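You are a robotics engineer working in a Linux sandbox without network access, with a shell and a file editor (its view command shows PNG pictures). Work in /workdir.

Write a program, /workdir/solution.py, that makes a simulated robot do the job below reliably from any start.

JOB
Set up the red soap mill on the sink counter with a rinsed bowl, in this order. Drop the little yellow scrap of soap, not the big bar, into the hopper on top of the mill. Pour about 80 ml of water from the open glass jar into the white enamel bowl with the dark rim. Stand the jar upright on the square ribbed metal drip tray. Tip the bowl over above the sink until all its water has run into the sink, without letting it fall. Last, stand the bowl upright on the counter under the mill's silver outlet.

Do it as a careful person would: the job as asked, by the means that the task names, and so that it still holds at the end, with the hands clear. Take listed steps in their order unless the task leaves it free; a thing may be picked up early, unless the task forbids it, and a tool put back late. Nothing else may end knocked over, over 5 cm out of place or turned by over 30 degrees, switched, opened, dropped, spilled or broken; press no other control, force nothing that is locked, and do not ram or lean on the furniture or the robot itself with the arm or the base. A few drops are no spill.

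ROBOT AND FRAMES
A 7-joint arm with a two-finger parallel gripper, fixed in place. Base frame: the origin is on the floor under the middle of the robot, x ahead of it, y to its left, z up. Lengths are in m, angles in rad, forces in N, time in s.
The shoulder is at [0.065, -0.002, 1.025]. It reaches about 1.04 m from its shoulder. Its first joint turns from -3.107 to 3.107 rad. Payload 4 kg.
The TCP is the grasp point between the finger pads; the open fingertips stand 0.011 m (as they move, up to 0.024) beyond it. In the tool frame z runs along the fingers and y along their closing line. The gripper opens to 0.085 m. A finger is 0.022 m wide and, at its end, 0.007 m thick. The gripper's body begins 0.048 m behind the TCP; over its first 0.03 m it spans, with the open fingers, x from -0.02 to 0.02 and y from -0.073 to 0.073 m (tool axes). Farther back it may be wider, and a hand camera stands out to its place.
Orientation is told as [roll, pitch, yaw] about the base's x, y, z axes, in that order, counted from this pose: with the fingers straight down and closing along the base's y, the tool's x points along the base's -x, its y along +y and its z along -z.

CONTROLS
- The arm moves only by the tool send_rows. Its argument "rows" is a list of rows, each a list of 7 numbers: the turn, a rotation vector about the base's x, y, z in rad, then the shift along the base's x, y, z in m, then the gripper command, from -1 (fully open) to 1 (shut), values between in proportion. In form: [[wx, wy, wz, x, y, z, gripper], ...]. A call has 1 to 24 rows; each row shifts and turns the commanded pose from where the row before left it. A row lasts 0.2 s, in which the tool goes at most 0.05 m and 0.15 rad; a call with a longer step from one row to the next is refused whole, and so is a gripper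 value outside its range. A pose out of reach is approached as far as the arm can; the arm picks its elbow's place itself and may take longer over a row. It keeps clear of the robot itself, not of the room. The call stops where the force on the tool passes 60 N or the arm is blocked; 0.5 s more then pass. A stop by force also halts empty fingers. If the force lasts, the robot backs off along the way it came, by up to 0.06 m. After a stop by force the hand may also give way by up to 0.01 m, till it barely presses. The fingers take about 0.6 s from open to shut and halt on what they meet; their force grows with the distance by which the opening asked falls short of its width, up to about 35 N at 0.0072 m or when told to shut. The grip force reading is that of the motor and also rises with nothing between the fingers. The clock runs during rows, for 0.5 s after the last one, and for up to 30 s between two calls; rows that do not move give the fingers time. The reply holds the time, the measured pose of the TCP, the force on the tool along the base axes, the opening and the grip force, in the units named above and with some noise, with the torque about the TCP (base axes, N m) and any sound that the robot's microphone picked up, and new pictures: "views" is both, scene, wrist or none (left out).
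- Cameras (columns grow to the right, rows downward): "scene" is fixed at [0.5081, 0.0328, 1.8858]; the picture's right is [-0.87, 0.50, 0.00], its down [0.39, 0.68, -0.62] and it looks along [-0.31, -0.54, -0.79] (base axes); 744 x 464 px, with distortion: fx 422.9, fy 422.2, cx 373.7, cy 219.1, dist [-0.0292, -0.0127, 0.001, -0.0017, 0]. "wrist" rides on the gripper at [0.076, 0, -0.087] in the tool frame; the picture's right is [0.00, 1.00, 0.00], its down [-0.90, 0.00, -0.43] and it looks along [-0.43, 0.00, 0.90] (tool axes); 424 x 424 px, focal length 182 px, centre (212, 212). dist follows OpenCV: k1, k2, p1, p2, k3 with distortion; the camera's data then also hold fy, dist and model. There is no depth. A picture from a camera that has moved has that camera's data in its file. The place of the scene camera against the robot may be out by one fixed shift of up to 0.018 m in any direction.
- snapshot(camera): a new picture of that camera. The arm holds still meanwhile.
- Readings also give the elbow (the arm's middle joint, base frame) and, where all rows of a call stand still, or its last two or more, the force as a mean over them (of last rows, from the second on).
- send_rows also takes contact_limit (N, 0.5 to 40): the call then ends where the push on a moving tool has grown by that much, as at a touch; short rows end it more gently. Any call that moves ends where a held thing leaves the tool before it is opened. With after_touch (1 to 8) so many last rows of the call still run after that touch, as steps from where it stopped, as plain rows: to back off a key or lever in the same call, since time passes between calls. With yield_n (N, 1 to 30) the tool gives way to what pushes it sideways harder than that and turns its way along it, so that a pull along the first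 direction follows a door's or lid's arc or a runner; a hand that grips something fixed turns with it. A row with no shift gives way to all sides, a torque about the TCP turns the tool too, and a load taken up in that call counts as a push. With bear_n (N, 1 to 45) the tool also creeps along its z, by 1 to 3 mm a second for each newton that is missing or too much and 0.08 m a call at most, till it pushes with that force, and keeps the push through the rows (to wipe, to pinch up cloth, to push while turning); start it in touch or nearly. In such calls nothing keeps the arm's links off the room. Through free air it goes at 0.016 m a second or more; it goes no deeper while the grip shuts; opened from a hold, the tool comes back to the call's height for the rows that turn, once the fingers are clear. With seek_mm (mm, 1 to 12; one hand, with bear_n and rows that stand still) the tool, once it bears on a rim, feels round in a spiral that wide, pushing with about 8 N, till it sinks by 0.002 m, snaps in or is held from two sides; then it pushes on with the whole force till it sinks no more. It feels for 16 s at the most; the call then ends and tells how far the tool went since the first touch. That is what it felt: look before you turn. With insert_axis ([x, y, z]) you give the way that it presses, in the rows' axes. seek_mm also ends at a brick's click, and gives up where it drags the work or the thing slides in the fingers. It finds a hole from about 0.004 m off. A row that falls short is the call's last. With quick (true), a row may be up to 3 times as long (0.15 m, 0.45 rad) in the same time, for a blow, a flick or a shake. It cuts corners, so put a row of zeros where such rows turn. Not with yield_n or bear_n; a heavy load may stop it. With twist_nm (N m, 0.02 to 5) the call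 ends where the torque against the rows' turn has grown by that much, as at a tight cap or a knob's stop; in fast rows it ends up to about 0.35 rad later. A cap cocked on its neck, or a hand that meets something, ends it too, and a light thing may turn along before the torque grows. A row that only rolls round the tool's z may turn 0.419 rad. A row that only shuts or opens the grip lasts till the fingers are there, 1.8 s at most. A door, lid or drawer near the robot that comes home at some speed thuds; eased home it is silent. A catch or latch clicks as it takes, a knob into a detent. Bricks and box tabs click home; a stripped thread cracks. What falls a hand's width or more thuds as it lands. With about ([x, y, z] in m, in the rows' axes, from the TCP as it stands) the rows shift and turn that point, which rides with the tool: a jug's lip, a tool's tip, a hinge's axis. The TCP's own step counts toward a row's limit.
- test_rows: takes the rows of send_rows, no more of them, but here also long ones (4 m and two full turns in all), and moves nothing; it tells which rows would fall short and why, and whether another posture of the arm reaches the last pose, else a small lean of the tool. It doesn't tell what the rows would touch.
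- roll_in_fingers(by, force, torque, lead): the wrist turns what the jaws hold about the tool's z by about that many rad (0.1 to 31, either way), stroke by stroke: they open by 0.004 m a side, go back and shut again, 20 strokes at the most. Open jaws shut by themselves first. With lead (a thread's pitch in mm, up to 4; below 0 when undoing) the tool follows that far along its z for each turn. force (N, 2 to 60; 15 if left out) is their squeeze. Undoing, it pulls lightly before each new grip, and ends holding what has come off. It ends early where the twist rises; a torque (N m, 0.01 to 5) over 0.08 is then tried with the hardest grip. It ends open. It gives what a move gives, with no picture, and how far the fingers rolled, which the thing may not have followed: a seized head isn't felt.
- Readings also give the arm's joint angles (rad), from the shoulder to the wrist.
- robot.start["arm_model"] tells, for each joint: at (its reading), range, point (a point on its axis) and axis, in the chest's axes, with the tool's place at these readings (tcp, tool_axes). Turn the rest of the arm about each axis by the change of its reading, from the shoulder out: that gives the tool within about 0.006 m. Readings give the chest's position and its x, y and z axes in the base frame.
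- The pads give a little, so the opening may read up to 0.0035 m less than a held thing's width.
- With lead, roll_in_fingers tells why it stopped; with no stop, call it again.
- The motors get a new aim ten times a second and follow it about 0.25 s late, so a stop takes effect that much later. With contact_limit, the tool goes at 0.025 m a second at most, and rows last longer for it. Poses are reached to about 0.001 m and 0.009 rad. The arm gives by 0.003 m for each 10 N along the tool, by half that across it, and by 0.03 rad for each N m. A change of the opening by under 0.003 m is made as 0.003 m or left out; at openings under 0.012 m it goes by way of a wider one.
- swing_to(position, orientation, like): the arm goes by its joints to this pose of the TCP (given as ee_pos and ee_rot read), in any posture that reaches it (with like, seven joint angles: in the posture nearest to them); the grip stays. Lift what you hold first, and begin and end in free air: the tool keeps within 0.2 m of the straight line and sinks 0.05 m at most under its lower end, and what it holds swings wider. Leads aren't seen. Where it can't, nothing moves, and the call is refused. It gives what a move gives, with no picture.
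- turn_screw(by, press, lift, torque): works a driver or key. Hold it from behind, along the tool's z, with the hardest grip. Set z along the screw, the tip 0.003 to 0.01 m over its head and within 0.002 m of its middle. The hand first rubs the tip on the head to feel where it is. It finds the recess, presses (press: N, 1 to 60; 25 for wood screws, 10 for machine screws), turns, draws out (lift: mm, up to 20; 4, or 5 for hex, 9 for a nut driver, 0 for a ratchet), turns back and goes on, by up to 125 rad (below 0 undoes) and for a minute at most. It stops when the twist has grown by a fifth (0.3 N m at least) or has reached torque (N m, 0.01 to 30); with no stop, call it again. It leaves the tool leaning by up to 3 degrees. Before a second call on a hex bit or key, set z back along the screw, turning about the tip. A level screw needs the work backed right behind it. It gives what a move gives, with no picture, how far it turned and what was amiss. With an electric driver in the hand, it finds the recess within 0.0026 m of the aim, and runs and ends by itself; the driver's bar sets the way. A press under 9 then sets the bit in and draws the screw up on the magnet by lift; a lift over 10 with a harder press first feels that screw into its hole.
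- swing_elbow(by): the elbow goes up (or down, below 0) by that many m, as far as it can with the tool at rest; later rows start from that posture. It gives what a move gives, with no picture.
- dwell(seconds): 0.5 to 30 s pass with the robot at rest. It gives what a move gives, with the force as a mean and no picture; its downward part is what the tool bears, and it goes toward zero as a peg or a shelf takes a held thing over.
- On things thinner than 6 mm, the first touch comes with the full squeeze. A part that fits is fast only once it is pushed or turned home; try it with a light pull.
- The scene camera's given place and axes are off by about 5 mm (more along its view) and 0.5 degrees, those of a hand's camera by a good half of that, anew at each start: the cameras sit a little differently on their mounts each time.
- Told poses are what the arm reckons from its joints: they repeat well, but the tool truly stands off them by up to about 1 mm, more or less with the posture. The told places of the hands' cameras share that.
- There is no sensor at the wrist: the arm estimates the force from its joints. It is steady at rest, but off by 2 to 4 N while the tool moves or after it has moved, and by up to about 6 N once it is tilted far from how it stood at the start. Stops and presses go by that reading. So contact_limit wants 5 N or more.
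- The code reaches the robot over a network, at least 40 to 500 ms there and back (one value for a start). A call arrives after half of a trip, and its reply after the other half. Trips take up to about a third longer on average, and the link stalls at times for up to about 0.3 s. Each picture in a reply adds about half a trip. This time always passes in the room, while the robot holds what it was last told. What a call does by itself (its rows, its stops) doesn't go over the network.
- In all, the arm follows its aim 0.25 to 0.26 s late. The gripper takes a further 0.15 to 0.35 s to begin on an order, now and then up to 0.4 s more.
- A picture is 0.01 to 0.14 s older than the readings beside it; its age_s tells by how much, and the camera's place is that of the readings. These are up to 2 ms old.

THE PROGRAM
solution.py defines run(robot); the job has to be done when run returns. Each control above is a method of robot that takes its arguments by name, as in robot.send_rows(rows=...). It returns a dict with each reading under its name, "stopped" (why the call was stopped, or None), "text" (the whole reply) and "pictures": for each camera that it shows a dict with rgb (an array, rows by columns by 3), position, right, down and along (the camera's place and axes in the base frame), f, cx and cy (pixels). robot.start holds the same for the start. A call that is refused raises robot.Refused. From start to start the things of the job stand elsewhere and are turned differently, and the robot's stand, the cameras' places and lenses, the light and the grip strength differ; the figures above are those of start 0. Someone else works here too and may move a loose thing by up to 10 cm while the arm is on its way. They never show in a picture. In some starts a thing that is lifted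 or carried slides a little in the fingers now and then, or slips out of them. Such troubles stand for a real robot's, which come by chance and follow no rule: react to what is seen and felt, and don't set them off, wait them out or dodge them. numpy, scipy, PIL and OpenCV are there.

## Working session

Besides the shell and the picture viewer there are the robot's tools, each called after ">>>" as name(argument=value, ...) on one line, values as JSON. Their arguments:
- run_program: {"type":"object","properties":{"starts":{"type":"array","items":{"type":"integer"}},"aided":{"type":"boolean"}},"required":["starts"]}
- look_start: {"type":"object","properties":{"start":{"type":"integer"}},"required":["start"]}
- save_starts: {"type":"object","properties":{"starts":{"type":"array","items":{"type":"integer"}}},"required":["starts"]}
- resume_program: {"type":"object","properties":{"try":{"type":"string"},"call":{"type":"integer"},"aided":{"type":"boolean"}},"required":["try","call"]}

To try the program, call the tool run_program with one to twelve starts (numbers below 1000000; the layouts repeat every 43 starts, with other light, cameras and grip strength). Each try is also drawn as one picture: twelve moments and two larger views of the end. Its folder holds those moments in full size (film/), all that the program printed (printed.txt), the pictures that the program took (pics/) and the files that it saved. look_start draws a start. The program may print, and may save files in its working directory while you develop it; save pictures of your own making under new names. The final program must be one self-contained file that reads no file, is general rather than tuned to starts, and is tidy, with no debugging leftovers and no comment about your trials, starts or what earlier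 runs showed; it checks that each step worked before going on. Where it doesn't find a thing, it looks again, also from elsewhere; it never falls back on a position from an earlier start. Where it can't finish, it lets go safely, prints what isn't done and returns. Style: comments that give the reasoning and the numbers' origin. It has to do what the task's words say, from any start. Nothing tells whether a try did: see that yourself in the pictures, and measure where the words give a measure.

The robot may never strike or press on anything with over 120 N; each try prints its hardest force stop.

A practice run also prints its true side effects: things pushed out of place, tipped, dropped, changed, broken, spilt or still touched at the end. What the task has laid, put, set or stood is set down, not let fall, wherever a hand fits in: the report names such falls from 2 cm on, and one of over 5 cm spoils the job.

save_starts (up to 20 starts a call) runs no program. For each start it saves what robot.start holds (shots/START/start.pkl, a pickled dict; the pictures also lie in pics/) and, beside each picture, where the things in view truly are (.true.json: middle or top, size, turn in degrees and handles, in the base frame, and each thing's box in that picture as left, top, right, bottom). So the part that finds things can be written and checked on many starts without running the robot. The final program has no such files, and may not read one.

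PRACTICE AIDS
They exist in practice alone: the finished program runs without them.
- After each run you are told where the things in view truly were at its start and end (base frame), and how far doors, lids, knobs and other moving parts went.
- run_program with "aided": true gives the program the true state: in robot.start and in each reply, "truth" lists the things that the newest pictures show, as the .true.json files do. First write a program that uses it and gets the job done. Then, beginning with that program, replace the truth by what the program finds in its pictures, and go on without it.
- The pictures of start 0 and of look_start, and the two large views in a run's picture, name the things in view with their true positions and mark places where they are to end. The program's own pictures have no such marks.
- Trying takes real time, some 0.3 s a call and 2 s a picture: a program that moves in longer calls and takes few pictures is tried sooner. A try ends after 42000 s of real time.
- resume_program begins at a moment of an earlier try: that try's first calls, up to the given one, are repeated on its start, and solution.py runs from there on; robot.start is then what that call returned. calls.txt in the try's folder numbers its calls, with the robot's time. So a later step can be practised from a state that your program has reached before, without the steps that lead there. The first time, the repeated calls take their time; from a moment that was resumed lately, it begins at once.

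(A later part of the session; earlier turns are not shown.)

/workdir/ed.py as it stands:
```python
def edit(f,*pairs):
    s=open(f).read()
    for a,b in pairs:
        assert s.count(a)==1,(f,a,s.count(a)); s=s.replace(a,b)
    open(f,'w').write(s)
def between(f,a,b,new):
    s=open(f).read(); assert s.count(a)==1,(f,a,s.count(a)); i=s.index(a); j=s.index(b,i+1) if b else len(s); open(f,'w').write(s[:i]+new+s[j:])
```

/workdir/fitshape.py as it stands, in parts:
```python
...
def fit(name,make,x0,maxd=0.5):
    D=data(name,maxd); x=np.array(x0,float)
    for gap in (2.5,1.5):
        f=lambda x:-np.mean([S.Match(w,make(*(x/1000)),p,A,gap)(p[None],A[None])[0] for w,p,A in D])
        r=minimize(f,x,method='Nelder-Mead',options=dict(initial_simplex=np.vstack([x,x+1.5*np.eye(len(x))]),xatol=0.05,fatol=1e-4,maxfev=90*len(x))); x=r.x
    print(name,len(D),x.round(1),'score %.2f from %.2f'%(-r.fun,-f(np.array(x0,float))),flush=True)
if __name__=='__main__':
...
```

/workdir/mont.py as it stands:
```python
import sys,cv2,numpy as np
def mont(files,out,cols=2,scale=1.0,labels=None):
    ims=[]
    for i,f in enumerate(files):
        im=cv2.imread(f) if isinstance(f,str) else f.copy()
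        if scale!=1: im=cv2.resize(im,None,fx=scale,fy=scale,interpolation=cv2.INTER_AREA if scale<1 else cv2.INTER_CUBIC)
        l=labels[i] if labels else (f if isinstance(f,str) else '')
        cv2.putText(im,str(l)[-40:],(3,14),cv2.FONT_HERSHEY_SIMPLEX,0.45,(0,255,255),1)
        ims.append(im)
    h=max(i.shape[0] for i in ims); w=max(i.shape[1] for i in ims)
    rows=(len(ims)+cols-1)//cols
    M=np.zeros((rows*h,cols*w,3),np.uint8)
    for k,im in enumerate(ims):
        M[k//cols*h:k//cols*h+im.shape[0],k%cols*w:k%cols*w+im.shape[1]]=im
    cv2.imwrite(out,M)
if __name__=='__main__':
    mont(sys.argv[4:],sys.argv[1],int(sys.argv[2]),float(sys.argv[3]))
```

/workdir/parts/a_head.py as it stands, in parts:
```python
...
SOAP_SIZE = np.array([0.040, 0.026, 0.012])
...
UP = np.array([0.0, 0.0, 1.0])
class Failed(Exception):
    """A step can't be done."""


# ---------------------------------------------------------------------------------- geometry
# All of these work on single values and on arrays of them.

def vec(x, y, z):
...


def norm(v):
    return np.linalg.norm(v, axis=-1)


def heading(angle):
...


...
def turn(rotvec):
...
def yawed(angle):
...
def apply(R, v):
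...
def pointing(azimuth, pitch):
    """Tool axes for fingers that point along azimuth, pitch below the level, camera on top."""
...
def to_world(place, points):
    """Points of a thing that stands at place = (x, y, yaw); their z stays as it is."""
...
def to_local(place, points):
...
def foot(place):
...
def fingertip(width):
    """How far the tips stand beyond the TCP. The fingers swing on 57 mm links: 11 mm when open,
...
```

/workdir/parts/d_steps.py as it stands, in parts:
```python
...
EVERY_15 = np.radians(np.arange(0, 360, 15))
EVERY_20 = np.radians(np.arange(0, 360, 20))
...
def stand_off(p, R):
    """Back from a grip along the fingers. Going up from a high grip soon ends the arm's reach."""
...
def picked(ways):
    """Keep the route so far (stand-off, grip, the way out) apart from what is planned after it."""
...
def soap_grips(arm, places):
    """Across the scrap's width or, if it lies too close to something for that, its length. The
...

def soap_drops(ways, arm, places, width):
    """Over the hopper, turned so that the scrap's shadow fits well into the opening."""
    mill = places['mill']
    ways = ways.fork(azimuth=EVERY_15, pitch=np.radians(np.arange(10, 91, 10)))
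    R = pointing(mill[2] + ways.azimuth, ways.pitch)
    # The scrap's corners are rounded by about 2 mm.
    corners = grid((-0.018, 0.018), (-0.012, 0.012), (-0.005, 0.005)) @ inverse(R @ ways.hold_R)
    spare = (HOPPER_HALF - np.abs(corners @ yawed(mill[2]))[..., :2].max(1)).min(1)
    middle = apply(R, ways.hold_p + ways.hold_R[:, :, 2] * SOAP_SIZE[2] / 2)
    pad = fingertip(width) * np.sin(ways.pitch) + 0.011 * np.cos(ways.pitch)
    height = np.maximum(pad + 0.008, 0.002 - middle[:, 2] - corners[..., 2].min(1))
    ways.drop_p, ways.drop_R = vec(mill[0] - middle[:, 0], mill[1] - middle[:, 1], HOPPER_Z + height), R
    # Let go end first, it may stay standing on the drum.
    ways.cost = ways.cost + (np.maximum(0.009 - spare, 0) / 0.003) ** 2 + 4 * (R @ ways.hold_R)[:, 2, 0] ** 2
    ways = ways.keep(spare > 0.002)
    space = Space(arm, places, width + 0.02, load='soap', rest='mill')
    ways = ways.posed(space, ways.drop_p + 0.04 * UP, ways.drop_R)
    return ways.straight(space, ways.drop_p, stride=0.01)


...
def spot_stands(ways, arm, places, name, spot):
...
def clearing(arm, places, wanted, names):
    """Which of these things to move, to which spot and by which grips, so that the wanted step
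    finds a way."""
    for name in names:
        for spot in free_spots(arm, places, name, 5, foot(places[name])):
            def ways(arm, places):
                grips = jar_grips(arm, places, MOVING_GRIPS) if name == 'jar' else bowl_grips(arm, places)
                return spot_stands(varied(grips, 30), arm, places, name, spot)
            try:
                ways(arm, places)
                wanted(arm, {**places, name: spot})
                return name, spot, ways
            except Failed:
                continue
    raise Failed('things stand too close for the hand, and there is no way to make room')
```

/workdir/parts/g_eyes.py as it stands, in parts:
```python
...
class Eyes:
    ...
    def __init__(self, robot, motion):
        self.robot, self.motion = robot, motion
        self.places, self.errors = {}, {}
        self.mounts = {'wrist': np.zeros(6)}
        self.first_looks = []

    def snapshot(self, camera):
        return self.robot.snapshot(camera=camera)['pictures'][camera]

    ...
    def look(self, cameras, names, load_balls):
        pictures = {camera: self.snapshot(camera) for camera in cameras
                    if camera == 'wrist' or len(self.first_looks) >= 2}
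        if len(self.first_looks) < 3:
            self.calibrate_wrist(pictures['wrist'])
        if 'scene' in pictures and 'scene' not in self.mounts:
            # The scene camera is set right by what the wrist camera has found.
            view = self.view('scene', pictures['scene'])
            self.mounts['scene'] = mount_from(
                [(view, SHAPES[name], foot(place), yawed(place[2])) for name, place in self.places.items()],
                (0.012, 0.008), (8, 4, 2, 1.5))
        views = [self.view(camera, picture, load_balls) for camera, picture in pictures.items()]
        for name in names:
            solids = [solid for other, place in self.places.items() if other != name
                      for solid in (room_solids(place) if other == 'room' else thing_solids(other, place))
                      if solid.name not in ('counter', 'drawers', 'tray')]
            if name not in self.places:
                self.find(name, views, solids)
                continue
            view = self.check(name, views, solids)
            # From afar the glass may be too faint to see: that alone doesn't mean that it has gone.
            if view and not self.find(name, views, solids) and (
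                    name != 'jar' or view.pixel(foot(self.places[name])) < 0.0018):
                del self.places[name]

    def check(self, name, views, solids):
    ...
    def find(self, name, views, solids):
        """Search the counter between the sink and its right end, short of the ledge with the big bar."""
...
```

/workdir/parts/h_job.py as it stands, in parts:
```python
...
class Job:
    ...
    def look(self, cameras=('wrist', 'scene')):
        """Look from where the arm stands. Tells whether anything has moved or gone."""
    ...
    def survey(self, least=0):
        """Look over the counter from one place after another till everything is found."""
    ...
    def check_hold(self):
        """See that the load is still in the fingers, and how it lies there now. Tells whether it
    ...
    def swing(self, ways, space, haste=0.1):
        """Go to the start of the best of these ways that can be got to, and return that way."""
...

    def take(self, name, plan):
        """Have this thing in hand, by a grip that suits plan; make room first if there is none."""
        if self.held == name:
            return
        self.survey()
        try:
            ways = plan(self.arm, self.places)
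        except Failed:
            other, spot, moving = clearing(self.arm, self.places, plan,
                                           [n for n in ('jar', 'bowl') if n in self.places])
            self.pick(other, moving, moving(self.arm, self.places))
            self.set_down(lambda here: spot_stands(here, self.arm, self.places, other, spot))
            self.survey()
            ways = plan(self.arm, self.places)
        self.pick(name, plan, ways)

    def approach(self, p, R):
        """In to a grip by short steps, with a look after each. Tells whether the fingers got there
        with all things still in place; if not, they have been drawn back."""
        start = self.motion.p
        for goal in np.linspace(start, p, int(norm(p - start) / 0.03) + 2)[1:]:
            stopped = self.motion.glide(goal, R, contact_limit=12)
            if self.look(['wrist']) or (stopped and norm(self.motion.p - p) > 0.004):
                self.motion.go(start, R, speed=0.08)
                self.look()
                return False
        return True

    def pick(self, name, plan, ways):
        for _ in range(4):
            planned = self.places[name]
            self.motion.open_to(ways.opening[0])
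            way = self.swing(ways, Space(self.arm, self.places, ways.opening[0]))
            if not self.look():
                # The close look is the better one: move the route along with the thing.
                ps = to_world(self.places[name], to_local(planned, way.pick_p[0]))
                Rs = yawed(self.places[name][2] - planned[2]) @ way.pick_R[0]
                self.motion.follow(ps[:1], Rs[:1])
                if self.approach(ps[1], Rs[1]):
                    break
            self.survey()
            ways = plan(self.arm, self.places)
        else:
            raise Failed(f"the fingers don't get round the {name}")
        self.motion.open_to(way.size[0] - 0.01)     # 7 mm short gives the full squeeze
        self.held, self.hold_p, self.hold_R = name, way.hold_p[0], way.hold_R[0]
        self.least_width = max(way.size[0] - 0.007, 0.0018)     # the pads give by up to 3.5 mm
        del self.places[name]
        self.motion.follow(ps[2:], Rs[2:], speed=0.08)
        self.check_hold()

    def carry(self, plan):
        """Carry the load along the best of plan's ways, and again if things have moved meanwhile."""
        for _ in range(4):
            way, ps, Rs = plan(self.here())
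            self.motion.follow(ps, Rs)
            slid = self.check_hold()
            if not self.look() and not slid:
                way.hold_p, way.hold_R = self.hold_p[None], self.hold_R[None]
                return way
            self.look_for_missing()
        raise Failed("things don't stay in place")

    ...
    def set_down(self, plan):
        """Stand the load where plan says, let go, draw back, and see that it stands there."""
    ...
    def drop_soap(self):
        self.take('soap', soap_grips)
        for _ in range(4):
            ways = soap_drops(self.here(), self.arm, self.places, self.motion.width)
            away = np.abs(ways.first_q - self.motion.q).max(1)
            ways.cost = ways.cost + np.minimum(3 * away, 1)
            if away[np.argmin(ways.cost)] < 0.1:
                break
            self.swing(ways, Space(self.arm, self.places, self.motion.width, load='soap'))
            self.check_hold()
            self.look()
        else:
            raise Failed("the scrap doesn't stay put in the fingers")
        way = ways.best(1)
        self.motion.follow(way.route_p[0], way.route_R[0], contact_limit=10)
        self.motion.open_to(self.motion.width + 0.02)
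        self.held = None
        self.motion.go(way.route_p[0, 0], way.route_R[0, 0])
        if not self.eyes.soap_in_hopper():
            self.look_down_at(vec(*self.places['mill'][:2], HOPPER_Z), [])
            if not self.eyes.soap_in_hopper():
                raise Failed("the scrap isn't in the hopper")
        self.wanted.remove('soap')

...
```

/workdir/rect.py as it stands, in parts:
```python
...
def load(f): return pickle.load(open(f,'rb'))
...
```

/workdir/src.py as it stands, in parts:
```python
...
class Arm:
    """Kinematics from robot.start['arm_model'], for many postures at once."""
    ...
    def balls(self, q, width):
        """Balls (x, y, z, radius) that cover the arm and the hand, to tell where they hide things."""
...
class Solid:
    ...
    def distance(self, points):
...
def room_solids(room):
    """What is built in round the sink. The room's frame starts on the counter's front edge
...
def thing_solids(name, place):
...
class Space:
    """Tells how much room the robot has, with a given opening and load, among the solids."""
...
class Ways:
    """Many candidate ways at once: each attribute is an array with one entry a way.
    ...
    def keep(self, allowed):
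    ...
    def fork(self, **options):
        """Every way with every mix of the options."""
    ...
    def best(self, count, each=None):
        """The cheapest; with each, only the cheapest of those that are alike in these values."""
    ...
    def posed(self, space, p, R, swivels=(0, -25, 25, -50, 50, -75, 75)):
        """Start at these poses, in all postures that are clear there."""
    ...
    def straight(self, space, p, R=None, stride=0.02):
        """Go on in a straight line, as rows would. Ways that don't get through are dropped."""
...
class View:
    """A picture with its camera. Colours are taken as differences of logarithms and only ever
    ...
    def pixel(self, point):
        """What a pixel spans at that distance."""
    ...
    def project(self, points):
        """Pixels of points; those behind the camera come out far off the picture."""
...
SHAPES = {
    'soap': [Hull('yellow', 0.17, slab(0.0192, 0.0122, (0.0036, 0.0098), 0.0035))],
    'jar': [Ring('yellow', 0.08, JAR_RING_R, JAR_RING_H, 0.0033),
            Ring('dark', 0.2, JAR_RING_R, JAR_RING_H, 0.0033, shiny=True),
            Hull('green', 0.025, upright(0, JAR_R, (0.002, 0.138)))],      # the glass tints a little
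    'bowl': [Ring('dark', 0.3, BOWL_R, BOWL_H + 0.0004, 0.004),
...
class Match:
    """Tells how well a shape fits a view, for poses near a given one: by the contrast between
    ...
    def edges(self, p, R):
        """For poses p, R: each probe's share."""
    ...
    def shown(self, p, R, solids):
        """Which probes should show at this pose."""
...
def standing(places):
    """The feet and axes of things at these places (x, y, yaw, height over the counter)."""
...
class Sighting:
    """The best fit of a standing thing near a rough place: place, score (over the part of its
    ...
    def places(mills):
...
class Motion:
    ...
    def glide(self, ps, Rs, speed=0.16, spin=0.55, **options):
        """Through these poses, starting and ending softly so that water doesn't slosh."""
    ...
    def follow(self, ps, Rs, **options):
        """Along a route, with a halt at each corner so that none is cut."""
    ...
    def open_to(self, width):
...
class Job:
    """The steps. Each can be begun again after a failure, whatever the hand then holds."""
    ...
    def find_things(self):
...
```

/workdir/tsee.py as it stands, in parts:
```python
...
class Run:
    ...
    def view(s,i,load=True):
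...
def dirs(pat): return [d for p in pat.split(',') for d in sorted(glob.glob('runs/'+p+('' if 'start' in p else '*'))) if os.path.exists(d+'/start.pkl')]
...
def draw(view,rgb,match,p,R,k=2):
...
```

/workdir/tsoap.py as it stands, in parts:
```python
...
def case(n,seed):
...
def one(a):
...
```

```bash
cd /workdir && export OMP_NUM_THREADS=1 OPENBLAS_NUM_THREADS=1 && cp -r parts parts_bak_016 && python3 - <<'E'
from ed import *
edit('parts/a_head.py',('''    """A step can't be done."""
''','''    """A step can't be done."""


class Cramped(Failed):
    """There is no grip on a thing where it stands."""
'''))
edit('parts/d_steps.py',
('''def soap_drops(ways''','''def soap_drags(arm, places):
    """For a scrap that lies too deep under the mill to be gripped: the shut fingertips come down on
    it, at whatever slant gets them there, and draw it over the counter into the open."""
    place, space = places['soap'], Space(arm, places, 0, without='soap')
    ways = Ways.one(opening=0).fork(azimuth=EVERY_15, pitch=np.radians([22, 30, 37, *range(45, 136, 15)]),
                                    lean=np.radians([0, -20, 20, -40, 40]))
    R = turn(ways.lean[:, None] * heading(ways.azimuth)) @ pointing(ways.azimuth, ways.pitch)
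    # The tips make a block of 22 by 14 mm; its lowest edge or corner goes on the scrap's middle.
    low = apply(R, vec(*(np.tanh(-20 * R[:, 2, :2]) * [0.011, 0.007]).T, fingertip(0)))
    ways.grip_p, ways.grip_R = foot(place) + (SOAP_SIZE[2] + 0.006) * UP - low, R
    ways.cost = np.abs(ways.lean)
    ways = ways.posed(Space(arm, places, 0), stand_off(ways.grip_p, R), R, swivels=(0, -40, 40))
    ways = ways.straight(space, ways.grip_p, stride=0.012)
    ways = ways.straight(space, ways.p - 0.006 * UP).best(60).fork(toward=EVERY_20, far=[0.04, 0.07, 0.1])
    shift = ways.far[:, None] * heading(ways.toward)
    path = foot(place) + np.linspace(0.25, 1, 6)[:, None, None] * shift + 0.006 * UP
    things = [solid for solid in space.solids if solid.name not in ('counter', 'drawers')]
    free = np.min([solid.distance(path).min(0) for solid in things], 0) > 0.024
    # The end shall be well on the counter, and far from everything, overhead too.
    x, y, _ = to_local(places['room'], path[-1]).T
    room = np.min([solid.distance(path[-1] + z * UP) for solid in things for z in (0, 0.13)], 0)
    ways.cost = ways.cost - 50 * np.minimum(room, 0.1) + 10 * norm(path[-1] - arm.shoulder)
    ways = ways.keep(free & (x > 0.33) & (y > 0.04))
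    ways = ways.straight(space, ways.p + ways.far[:, None] * heading(ways.toward), stride=0.012)
    ways = ways.straight(space, ways.p + 0.01 * UP)
    return picked(ways.straight(space, stand_off(ways.p, ways.R), stride=0.012))


def soap_drops(ways'''),
("    raise Failed('things stand too close","    raise Cramped('things stand too close"))
between('parts/h_job.py','    def take(self','    def approach','''    def with_room(self, plan):
        """Plan's ways; if it finds none, the jar or the bowl is first moved aside."""
        self.survey()
        try:
            return plan(self.arm, self.places)
        except Failed:
            other, spot, moving = clearing(self.arm, self.places, plan,
                                           [n for n in ('jar', 'bowl') if n in self.places])
        self.take(other, moving)
        self.set_down(lambda here: spot_stands(here, self.arm, self.places, other, spot))
        return plan(self.arm, self.places)

''')
between('parts/h_job.py','    def pick(self','    def carry','''    def reach(self, name, plan):
        """Bring the fingers to a thing by the best of plan's ways. Returns that way, and the poses
        of its way out."""
        for _ in range(4):
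            ways, planned = self.with_room(plan), self.places[name]
            self.motion.open_to(ways.opening[0])
            way = self.swing(ways, Space(self.arm, self.places, ways.opening[0]))
            if not self.look():
                # The close look is the better one: move the route along with the thing.
                ps = to_world(self.places[name], to_local(planned, way.pick_p[0]))
                Rs = yawed(self.places[name][2] - planned[2]) @ way.pick_R[0]
                self.motion.follow(ps[:1], Rs[:1])
                if self.approach(ps[1], Rs[1]):
                    return way, ps[2:], Rs[2:]
        raise Failed(f"the fingers don't get to the {name}")

    def take(self, name, plan):
        """Have this thing in hand, by one of plan's grips."""
        if self.held == name:
            return
        way, ps, Rs = self.reach(name, plan)
        self.motion.open_to(way.size[0] - 0.01)     # 7 mm short gives the full squeeze
        self.held, self.hold_p, self.hold_R = name, way.hold_p[0], way.hold_R[0]
        self.least_width = max(way.size[0] - 0.007, 0.0018)     # the pads give by up to 3.5 mm
        del self.places[name]
        self.motion.follow(ps, Rs, speed=0.08)
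        self.check_hold()

    def drag_soap(self):
        _, ps, Rs = self.reach('soap', soap_drags)
        self.motion.glide(ps[0] - 0.004 * UP, Rs[0], speed=0.008, contact_limit=6)
        pressed = (self.motion.p - ps[0]) * UP - 0.001 * UP
        self.motion.follow(ps[:2] + pressed, Rs[:2], speed=0.04)
        self.motion.follow(ps[2:], Rs[2:], speed=0.08)
        del self.places['soap']
        self.look()

''')
edit('parts/h_job.py',("""        self.take('soap', soap_grips)
""","""        try:
            self.take('soap', soap_grips)
        except Cramped:
            self.drag_soap()
            self.take('soap', soap_grips)
"""))
E
cat build.py; cat dev_exp.py | head -30; python3 build.py dev_truth.py dev_log.py; cat > tsoap3.py <<'E'
from tsoap import *
def two(r):
    n,seed=r[:2]; arm=S.Arm(pickle.load(open(f'shots/{n}/start.pkl','rb'))); P=case(n,seed); out=''; t=time.time()
    for k in range(3):
        try: w=S.soap_drags(arm,P)
        except S.Failed:
            try: o,sp,_=S.clearing(arm,P,S.soap_drags,['jar','bowl']); P[o]=sp; out+=o[0]; w=S.soap_drags(arm,P)
            except S.Failed: out+='X'; break
        w=w.best(1); P['soap']=P['soap']+w.far[0]*S.heading(w.toward[0]); out+='d%d'%(w.far[0]*100)
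        try: S.soap_grips(arm,P); out+='G'; break
        except S.Failed:
            try: o,sp,_=S.clearing(arm,P,S.soap_grips,['jar','bowl']); out+=o[0]+'G'; break
            except S.Failed: pass
    return r[3],r[4],out
if __name__=='__main__':
    from multiprocessing import Pool
    R=[r for r in pickle.load(open('tsoap.pkl','rb')) if r[2]=='FAIL']
    with Pool(2) as p: O=p.map(two,R,1)
    print('; '.join('%d,%d:%s'%(*o[0],o[2]) for o in sorted(O))); print(sum(not o[2].endswith('G') for o in O))
E
time python3 tsoap3.py
```

```text
import glob,sys
src=''.join(open(f).read() for f in sorted(glob.glob('/workdir/parts/*.py'))).rstrip()+'\n'
open('/workdir/src.py','w').write(src)
tail=''.join(open('/workdir/'+f).read() for f in sys.argv[1:])
open('/workdir/solution.py','w').write(src+('\n\n'+tail if tail else ''))
def _run(robot):
    job=Job(robot); P=job.places; job.find_things(); job.take('jar',jar_ways)
    job.look=lambda *a:False
    P['real bowl']=P['bowl']
    for spot in free_spots(job.arm,P,'jar',6,job.motion.p):
        if to_local(P['room'],foot(spot))[0]<0.38: continue
        P['bowl']=spot
        def to_bowl(here):
            way=pours(here,job.arm,P,72).best(1); return way,way.route_p[0],way.route_R[0]
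        try: way=job.carry(to_bowl); break
        except Failed: continue
    else: print('no spot'); return
    job.first_level=job.measure_level(way,0.045,0.092); job.aim=job.first_level-80/ML_PER_M; job.pour_once(way)
    print('my ml %.1f'%((job.first_level-job.level)*ML_PER_M),'spot',to_local(P['room'],foot(spot)))
-101,39:d4G; -82,127:d10G; -75,32:jd7G; -71,190:d10G; -70,27:d10G; -69,81:d4G; -68,-17:d10G; -68,6:d10G; -68,54:jd10G; -67,-24:d7G; -65,227:d4G; -63,46:jd10G; -61,21:d10G; -60,-12:d10G; -58,4:d10G; -56,26:d10jG; -54,-30:d7G; -54,70:d4jG; -51,31:jd10G; -45,74:jd7G; -39,77:d4G; -34,63:d7jG; -34,188:jd7G; -33,53:jd4G; -10,92:X; 0,101:X; 18,96:X; 20,96:X; 32,92:X; 74,-51:d4G; 95,-28:d7G; 103,-2:d10G; 107,-22:d7G; 110,-18:d10G; 117,21:X; 128,7:X; 145,-81:d4G; 146,31:X; 147,-80:d7G; 150,-86:d4G; 156,-58:d7G; 160,12:X; 174,-45:X; 174,-32:X; 176,-43:X; 188,-118:X; 196,-106:X; 219,-59:X
15
real	2m3.534s
user	3m55.789s
sys	0m8.688s
```

>>> run_program(starts=[28], aided=true)

```text
start 28: the program ran to its end; ended at 414 s after 250 calls; force stops 0; side effects: none; picture: runs/017_start28/film.png
truly, at the start (base frame, m): soap mill hopper top [0.092, -0.728, 1.086], turned -135.0 degrees; glass jar middle [0.256, -0.629, 0.996], turned -137.0 degrees; enamel bowl middle [0.367, -0.52, 0.94], turned -77.0 degrees; drip tray top [0.45, -0.747, 0.911], turned 135.0 degrees; sink bowl middle [0.719, -0.337, 0.752], turned -135.0 degrees; mill catch spot top [0.154, -0.666, 0.91], turned 135.0 degrees
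truly, at the end (base frame, m): soap end middle [0.238, -0.733, 0.916], turned -99.0 degrees; soap mill hopper top [0.092, -0.728, 1.086], turned -135.0 degrees; glass jar middle [0.184, -0.537, 0.996], turned -153.0 degrees; enamel bowl middle [0.367, -0.52, 0.94], turned -77.0 degrees; drip tray top [0.45, -0.747, 0.911], turned 135.0 degrees; sink bowl middle [0.719, -0.337, 0.752], turned -135.0 degrees; mill catch spot top [0.154, -0.666, 0.91], turned 135.0 degrees; soap mill pusher middle [0.212, -0.806, 0.951], turned -135.0 degrees; soap mill crank middle [0.08, -0.74, 1.045], turned to -0.0 degrees (shut 0.0, open 360.0); ribbed drip tray middle [0.45, -0.747, 0.916], turned 135.0 degrees; top wash counter drawer middle [0.154, -0.803, 0.787], slid to 0.0 (shut 0.0, open 0.475); iron water filter tap middle [0.452, -0.793, 1.229], turned to 0.0 degrees (shut 0.0, open 90.0); conditioner dispenser plunger middle [0.301, -0.951, 1.178], slid to -0.0 (shut 0.0, open 0.022); dosing cup middle [-0.017, -0.959, 0.948], turned -135.0 degrees; laundry soap bar middle [0.662, -0.775, 0.927], turned -135.0 degrees
truly, parts that move: tap spout turns from 0 (shut) to 60 (open) degrees: 0 at the start, 0 to 0 on the way, 0 at the end; tap lever turns from 0 (shut) to 40 (open) degrees: -0 at the start, -0 to -0 on the way, -0 at the end; iron water filter tap turns from 0 (shut) to 90 (open) degrees: 0 at the start, 0 to 0 on the way, 0 at the end; conditioner dispenser plunger slides from 0 (shut) to 22 (open) mm: -0 at the start, -0 to -0 on the way, -0 at the end; soap mill crank turns from 0 (shut) to 360 (open) degrees: -0 at the start, -0 to -0 on the way, -0 at the end; top wash counter drawer slides from 0 (shut) to 475 (open) mm: 0 at the start, 0 to 0 on the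 way, 0 at the end; detergent dispenser plunger slides from 0 (shut) to 22 (open) mm: -0 at the start, -0 to -0 on the way, -0 at the end
  change at call 10 [('bowl', 'new')]
  change at call 59 [('bowl', 'gone'), ('soap', 'new')]
  change at call 63 [('bowl', 'new')]
  change at call 68 [('bowl', 'gone')]
  change at call 72 [('bowl', 'new')]
  change at call 76 [('bowl', 'gone')]
  change at call 79 [('bowl', 'new')]
  change at call 84 [('bowl', 'gone')]
  change at call 88 [('bowl', 'new')]
  change at call 93 [('bowl', 'gone')]
the soap scrap into the hopper: the fingers don't get to the soap
  change at call 100 [('bowl', 'new')]
  change at call 105 [('bowl', 'gone')]
  change at call 110 [('bowl', 'new')]
  change at call 115 [('bowl', 'gone')]
  change at call 119 [('bowl', 'new')]
  change at call 124 [('bowl', 'gone')]
  change at call 128 [('bowl', 'new')]
  change at call 133 [('bowl', 'gone')]
the soap scrap into the hopper: the fingers don't get to the soap
  change at call 140 [('bowl', 'new')]
  change at call 145 [('bowl', 'gone')]
  change at call 149 [('bowl', 'new')]
  change at call 154 [('bowl', 'gone')]
  change at call 158 [('bowl', 'new')]
  change at call 163 [('bowl', 'gone')]
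  change at call 167 [('bowl', 'new')]
  change at call 172 [('bowl', 'gone')]
the soap scrap into the hopper: the fingers don't get to the soap
  change at call 179 [('bowl', 'new')]
  change at call 184 [('bowl', 'gone')]
  change at call 188 [('bowl', 'new')]
  change at call 193 [('bowl', 'gone')]
  change at call 197 [('bowl', 'new')]
  change at call 202 [('bowl', 'gone')]
  change at call 206 [('bowl', 'new')]
  change at call 211 [('bowl', 'gone')]
the soap scrap into the hopper: the fingers don't get to the soap
  change at call 218 [('bowl', 'new')]
  change at call 223 [('bowl', 'gone')]
  change at call 227 [('bowl', 'new')]
  change at call 232 [('bowl', 'gone')]
  change at call 236 [('bowl', 'new')]
  change at call 241 [('bowl', 'gone')]
  change at call 245 [('bowl', 'new')]
  change at call 250 [('bowl', 'gone')]
the soap scrap into the hopper: the fingers don't get to the soap
Not done: the soap scrap into the hopper; 80 ml into the bowl; the jar onto the tray; the bowl emptied over the sink; the bowl under the outlet
calls 250 pictures 111 t 414.2 cpu 105
```

```bash
cd /workdir && export OMP_NUM_THREADS=1 OPENBLAS_NUM_THREADS=1 && cat > t28.py <<'E'
from tsee import *
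d='runs/017_start28'; V=[pickle.load(open(f,'rb')) for f in sorted(glob.glob(d+'/v*.pkl'))]; arm=S.Arm(pickle.load(open(d+'/start.pkl','rb')))
last=None
for v in V:
    t={x['name']:x for x in v['truth'] or []}
    if 'soap end' in t:
        p=np.round(t['soap end'].get('centre'),3).tolist()
        if p!=last: print(v['call'],v['who'][:60],p); last=p
ims=[]
for v in V:
    if v['call'] in (58,59,67,68):
        r=v['reading']; view=S.View(v,arm.balls(np.array(r['joint angles']),r['width']),v['mounts'][v['cam']]); P=v['places']
        solids=[s for o,pl in P.items() if o!='bowl' for s in (S.room_solids(pl) if o=='room' else S.thing_solids(o,pl)) if s.name not in('counter','drawers','tray')]
        p,R=S.standing(np.r_[P['bowl'],0]); m=S.Match(view,S.SHAPES['bowl'],p,R,2); sg=S.Sighting(view,'bowl',P['bowl'],solids)
        print(v['call'],v['cam'],'shown',m.shown(p,R,solids).mean(),'score',sg.score,'err',sg.error,sg.place-P['bowl'],'pixel',view.pixel(p))
        im=draw(view,v['rgb'],m,p,R,1); im[view.robot>0]=im[view.robot>0]*[0.7,0.7,1]+[0,0,0]; ims.append(im)
mont(ims,'v/a.png',2,1.0)
E
python3 t28.py
```

```text
4 find_things>survey>_look2>look>look>snapshot [0.153, -0.742, 0.916]
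51 drop_soap>drag_soap>reach>approach>_look2>look>look>snapshot [0.238, -0.733, 0.916]
58 wrist shown 0.0 score 0.0 err 0.02565093864938952 [-0.0004 -0.002  -0.    ] pixel 0.0014185205970220676
59 scene shown 0.4166666666666667 score 0.18272714 err 0.004237411598437502 [-0.      0.0003 -0.    ] pixel 0.002960239975196637
67 wrist shown 0.0 score 0.0 err 0.02565093864938952 [-0.0004 -0.0021 -0.    ] pixel 0.0014929195024254846
68 scene shown 1.0 score 0.13415457804997763 err 0.005720505657890627 [ 0.0046 -0.0035 -0.    ] pixel 0.002961157261793877
```

View /workdir/v/a.png

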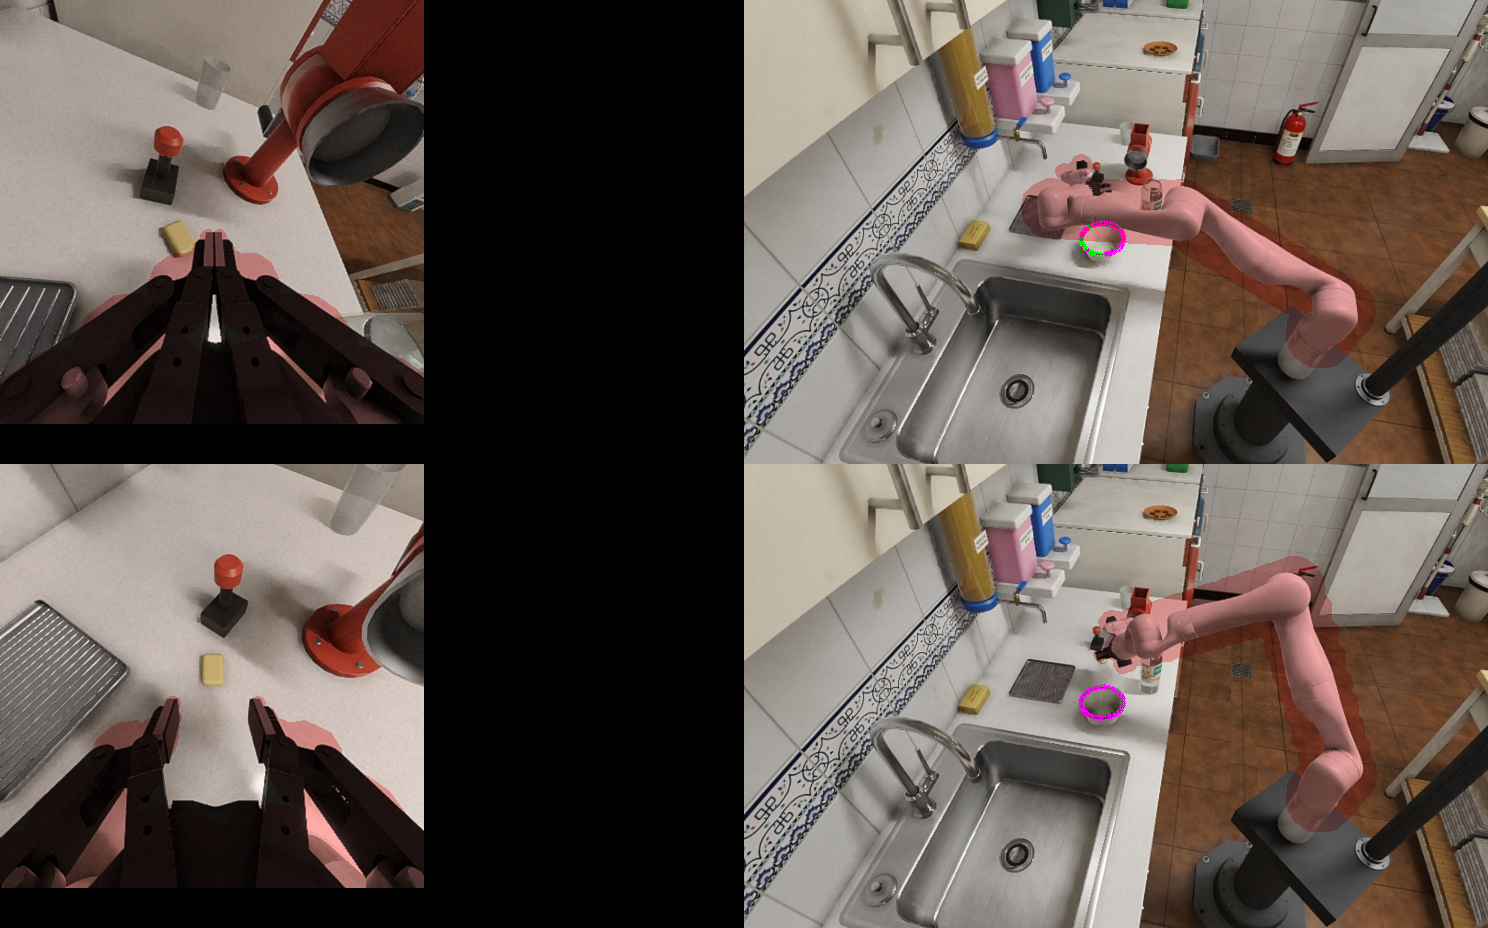

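```bash
cd /workdir && export OMP_NUM_THREADS=1 OPENBLAS_NUM_THREADS=1 && cat > tb.py <<'E'
"""scores of true things in scene views, per run"""
from tsee import *
import sys
ims=[]
for d in dirs(sys.argv[1]):
    V=[pickle.load(open(f,'rb')) for f in sorted(glob.glob(d+'/v*.pkl'))[:30]]; arm=S.Arm(pickle.load(open(d+'/start.pkl','rb'))); out={}
    got=False
    for v in V:
        if v['cam']!='scene' or 'scene' not in v['mounts']: continue
        r=v['reading']; view=S.View(v,arm.balls(np.array(r['joint angles']),r['width']),v['mounts'][v['cam']]); P=v['places']
        for n in ('bowl','jar','soap','tray','pusher'):
            if n not in P or len(out.get(n,[]))>=2: continue
            solids=[s for o,pl in P.items() if o!=n for s in (S.room_solids(pl) if o=='room' else S.thing_solids(o,pl)) if s.name not in('counter','drawers','tray')]
            p,R=S.standing(np.r_[P[n],0]); m=S.Match(view,S.SHAPES[n],p,R,2)
            if m.shown(p,R,solids).mean()>0.8:
                sg=S.Sighting(view,n,P[n],solids); out.setdefault(n,[]).append(round(float(sg.score),2))
                if n=='bowl' and not got:
                    got=True; u=np.int32(view.project(p+0.04*S.UP)); c=v['rgb'][max(u[1]-36,0):u[1]+36,u[0]-36:u[0]+36,::-1]; ims.append(cv2.resize(np.ascontiguousarray(c),(216,216),interpolation=cv2.INTER_NEAREST))
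    print(d[5:],out)
mont(ims,'v/a.png',6,1.0)
E
python3 tb.py 015,016,017
```

```text
015_start105 {'soap': [0.85, 0.82], 'tray': [0.92, 0.91], 'bowl': [0.74, 0.73], 'jar': [0.41, 0.41]}
015_start106 {'soap': [0.82], 'bowl': [0.6, 0.59], 'jar': [0.34, 0.35], 'tray': [0.9, 0.92]}
015_start107 {'jar': [0.34, 0.39], 'bowl': [0.74, 0.75], 'tray': [0.86, 0.91]}
015_start108 {'bowl': [0.55, 0.57], 'jar': [0.26], 'soap': [0.89], 'tray': [0.97, 0.97], 'pusher': [0.79, 0.8]}
015_start110 {'jar': [0.17, 0.19], 'soap': [0.83, 0.82], 'tray': [0.9, 0.79], 'bowl': [0.75, 0.65]}
015_start111 {'bowl': [0.85], 'jar': [0.3, 0.23], 'tray': [0.79]}
016_start112 {'jar': [0.44, 0.39], 'soap': [0.84, 0.79], 'tray': [0.98, 0.95], 'pusher': [0.79, 0.79], 'bowl': [0.17, 0.19]}
016_start113 {'bowl': [0.31, 0.32], 'jar': [0.25, 0.25], 'soap': [0.8], 'tray': [0.89, 0.95], 'pusher': [0.72, 0.73]}
016_start114 {'bowl': [0.41, 0.41], 'jar': [0.26, 0.27], 'pusher': [0.8, 0.8]}
016_start116 {'jar': [0.38, 0.37], 'bowl': [0.45, 0.48], 'tray': [0.92, 0.82]}
016_start117 {}
016_start118 {'bowl': [0.77, 0.73], 'jar': [0.31], 'tray': [0.97, 0.76], 'pusher': [0.78, 0.79]}
016_start119 {'bowl': [0.78, 0.79], 'jar': [0.32, 0.32], 'pusher': [0.68, 0.68]}
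016_start120 {'jar': [0.37, 0.36], 'soap': [0.85, 0.82], 'tray': [0.93, 0.92], 'bowl': [0.87, 0.87]}
016_start121 {'bowl': [0.55, 0.65], 'jar': [0.19, 0.18], 'soap': [0.86], 'tray': [0.95, 0.94], 'pusher': [0.78, 0.75]}
016_start122 {'jar': [0.37, 0.36], 'tray': [0.94, 0.83], 'bowl': [0.95, 0.95]}
016_start123 {'bowl': [0.8, 0.8], 'jar': [0.45, 0.43], 'soap': [0.8, 0.8], 'tray': [0.77, 0.79]}
016_start125 {'bowl': [0.87, 0.86], 'jar': [0.43, 0.37], 'pusher': [0.73, 0.73]}
017_start28 {'jar': [0.23, 0.35], 'pusher': [0.79, 0.79], 'bowl': [0.21, 0.27], 'soap': [0.84, 0.83]}
```

View /workdir/v/a.png

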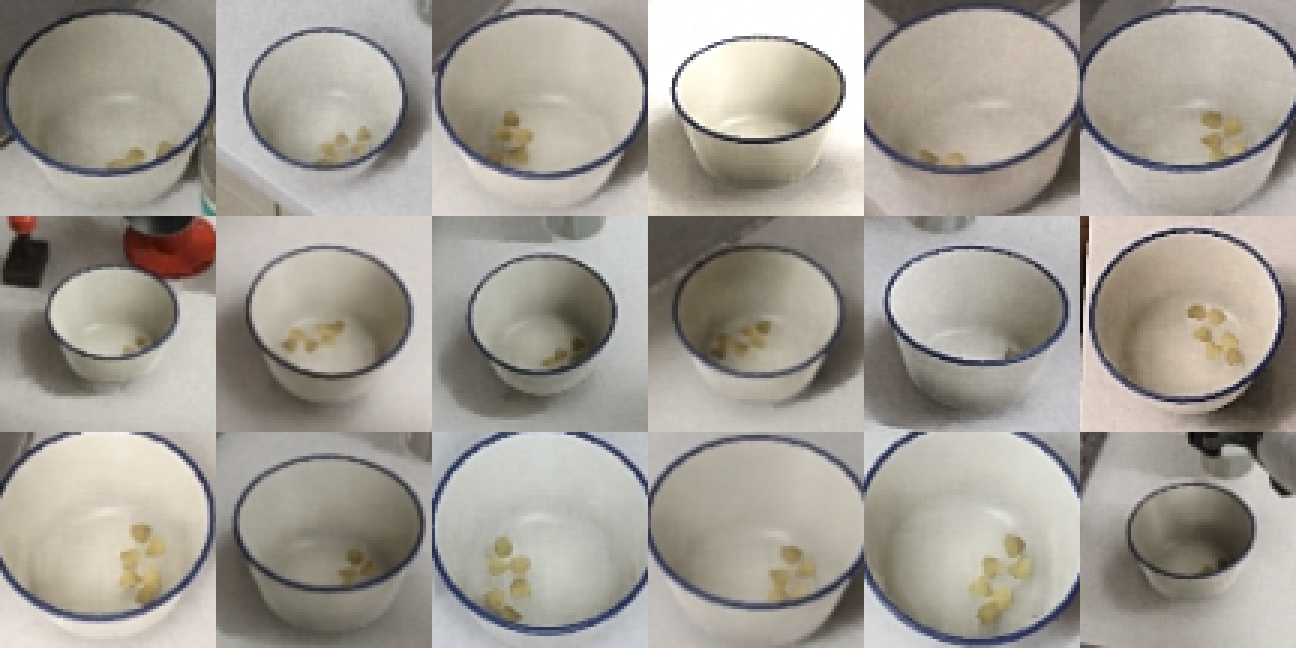

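```bash
cd /workdir && export OMP_NUM_THREADS=1 OPENBLAS_NUM_THREADS=1 && cat > tb2.py <<'E'
from tsee import *
import sys
np.set_printoptions(precision=2,suppress=True,linewidth=200)
for d in dirs(sys.argv[1]):
    V=[pickle.load(open(f,'rb')) for f in sorted(glob.glob(d+'/v*.pkl'))[:36]]; arm=S.Arm(pickle.load(open(d+'/start.pkl','rb')))
    for v in V[::-1]:
        if v['cam']!='scene' or 'scene' not in v['mounts'] or 'bowl' not in v['places']: continue
        r=v['reading']; view=S.View(v,arm.balls(np.array(r['joint angles']),r['width']),v['mounts'][v['cam']]); P=v['places']; n='bowl'
        solids=[s for o,pl in P.items() if o!=n for s in (S.room_solids(pl) if o=='room' else S.thing_solids(o,pl)) if s.name not in('counter','drawers','tray')]
        p,R=S.standing(np.r_[P[n],0]); m=S.Match(view,S.SHAPES[n],p,R,2)
        if m.shown(p,R,solids).mean()>0.9:
            sg=S.Sighting(view,n,P[n],solids); p,R=S.standing(np.r_[sg.place,0]); o=[]
            for gap in (1.6,1.0):
                m=S.Match(view,S.SHAPES[n],p,R,gap); e=m.edges(p[None],R[None])[0]; o+=[e[:48].mean(),e[48:].mean()]
            print(d[5:],'mm/px %.1f'%(1000*view.pixel(p)),'score %.2f'%sg.score,np.array(o),(sg.place-P[n])[:2]*1000); break
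E
python3 tb2.py 015,016,017
```

```text
015_start105 mm/px 1.8 score 0.73 [0.48 0.94 0.62 0.94] [-0.14 -0.02]
015_start106 mm/px 2.4 score 0.60 [0.54 0.66 0.65 0.67] [-0.03  0.03]
015_start107 mm/px 1.8 score 0.75 [0.62 0.89 0.77 0.89] [-0.07  0.01]
015_start108 mm/px 2.2 score 0.51 [0.46 0.51 0.61 0.58] [ 2.49 -0.58]
015_start110 mm/px 1.7 score 0.73 [0.51 0.94 0.63 0.94] [ 1.3  -0.39]
015_start111 mm/px 1.7 score 0.85 [0.74 0.94 0.85 0.95] [0.72 2.89]
016_start112 mm/px 2.9 score 0.19 [0.2  0.18 0.36 0.13] [ 0.41 -1.09]
016_start113 mm/px 2.4 score 0.32 [0.56 0.07 0.69 0.04] [1.07 0.32]
016_start114 mm/px 2.6 score 0.40 [0.45 0.36 0.61 0.37] [-0.01 -0.03]
016_start116 mm/px 2.2 score 0.50 [0.36 0.63 0.5  0.59] [ 0.62 -0.21]
016_start117 mm/px 1.7 score 0.80 [0.62 0.96 0.76 0.97] [1.62 1.49]
016_start118 mm/px 2.1 score 0.73 [0.69 0.75 0.83 0.8 ] [0.02 0.08]
016_start119 mm/px 2.0 score 0.80 [0.71 0.89 0.86 0.89] [-0.06 -0.07]
016_start120 mm/px 1.7 score 0.87 [0.78 0.96 0.87 0.96] [-0.12 -0.18]
016_start121 mm/px 2.0 score 0.59 [0.48 0.7  0.6  0.71] [0.48 0.34]
016_start122 mm/px 1.7 score 0.93 [0.87 0.99 0.89 0.99] [-0.14  1.81]
016_start123 mm/px 1.7 score 0.78 [0.68 0.88 0.77 0.89] [0.26 0.22]
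016_start125 mm/px 1.7 score 0.84 [0.71 0.97 0.8  0.98] [0.03 0.07]
017_start28 mm/px 3.0 score 0.15 [ 0.3   0.    0.37 -0.03] [-0.1  -0.34]
```

```bash
cd /workdir && export OMP_NUM_THREADS=1 OPENBLAS_NUM_THREADS=1 && python3 - <<'E'
from ed import *
edit('parts/g_eyes.py',
("""        self.first_looks = []

""","""        self.first_looks = []
        self.misses = []    # (name, place, camera's place) for each time that a thing wasn't seen

"""),
("""            # From afar the glass may be too faint to see: that alone doesn't mean that it has gone.
            if view and not self.find(name, views, solids) and (
                    name != 'jar' or view.pixel(foot(self.places[name])) < 0.0018):
                del self.places[name]
""","""            if view and not self.find(name, views, solids) and self.would_show(name, view):
                self.misses.append((name, self.places.pop(name), view.position))

    def would_show(self, name, view):
        \"\"\"From afar the glass and the bowl's thin rim may be too faint to see. Nor is a view believed
        that has missed the thing before at this very place, where it has since been found again.\"\"\"
        place = self.places[name]
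        return view.pixel(foot(place)) < {'jar': 0.0018, 'bowl': 0.0022}.get(name, 1) and not any(
            missed == name and norm(at[:2] - place[:2]) < 0.01 and norm(eye - view.position) < 0.04
            for missed, at, eye in self.misses)
"""))
E
cat > dev_drag.py <<'E'
def _run(robot):
    job=Job(robot); job.find_things()
    def true():
        t={x['name']:x for x in robot.r.snapshot(camera='wrist').get('truth') or []}; t.update({x['name']:x for x in robot.r.snapshot(camera='scene').get('truth') or []})
        return (np.array(t['soap end']['centre']),t['soap end']['yaw']) if 'soap end' in t else None
    for k in range(3):
        a=true(); n=len(robot.log); job.drag_soap(); job.survey(); b=true()
        L=[l for l in robot.log[n:] if l[2].startswith('drag_soap') and 'reach' not in l[2]]
        print('drag',a,b); R=job.motion.R
        for l in L[:4]: print('    ',l[2][-30:],np.round(l[4]['ee_pos'],4),l[4]['ee_rot'],l[4]['force'],l[4]['stopped'])
E
python3 build.py dev_truth.py dev_log.py dev_drag.py
```

```text
(no output)
```

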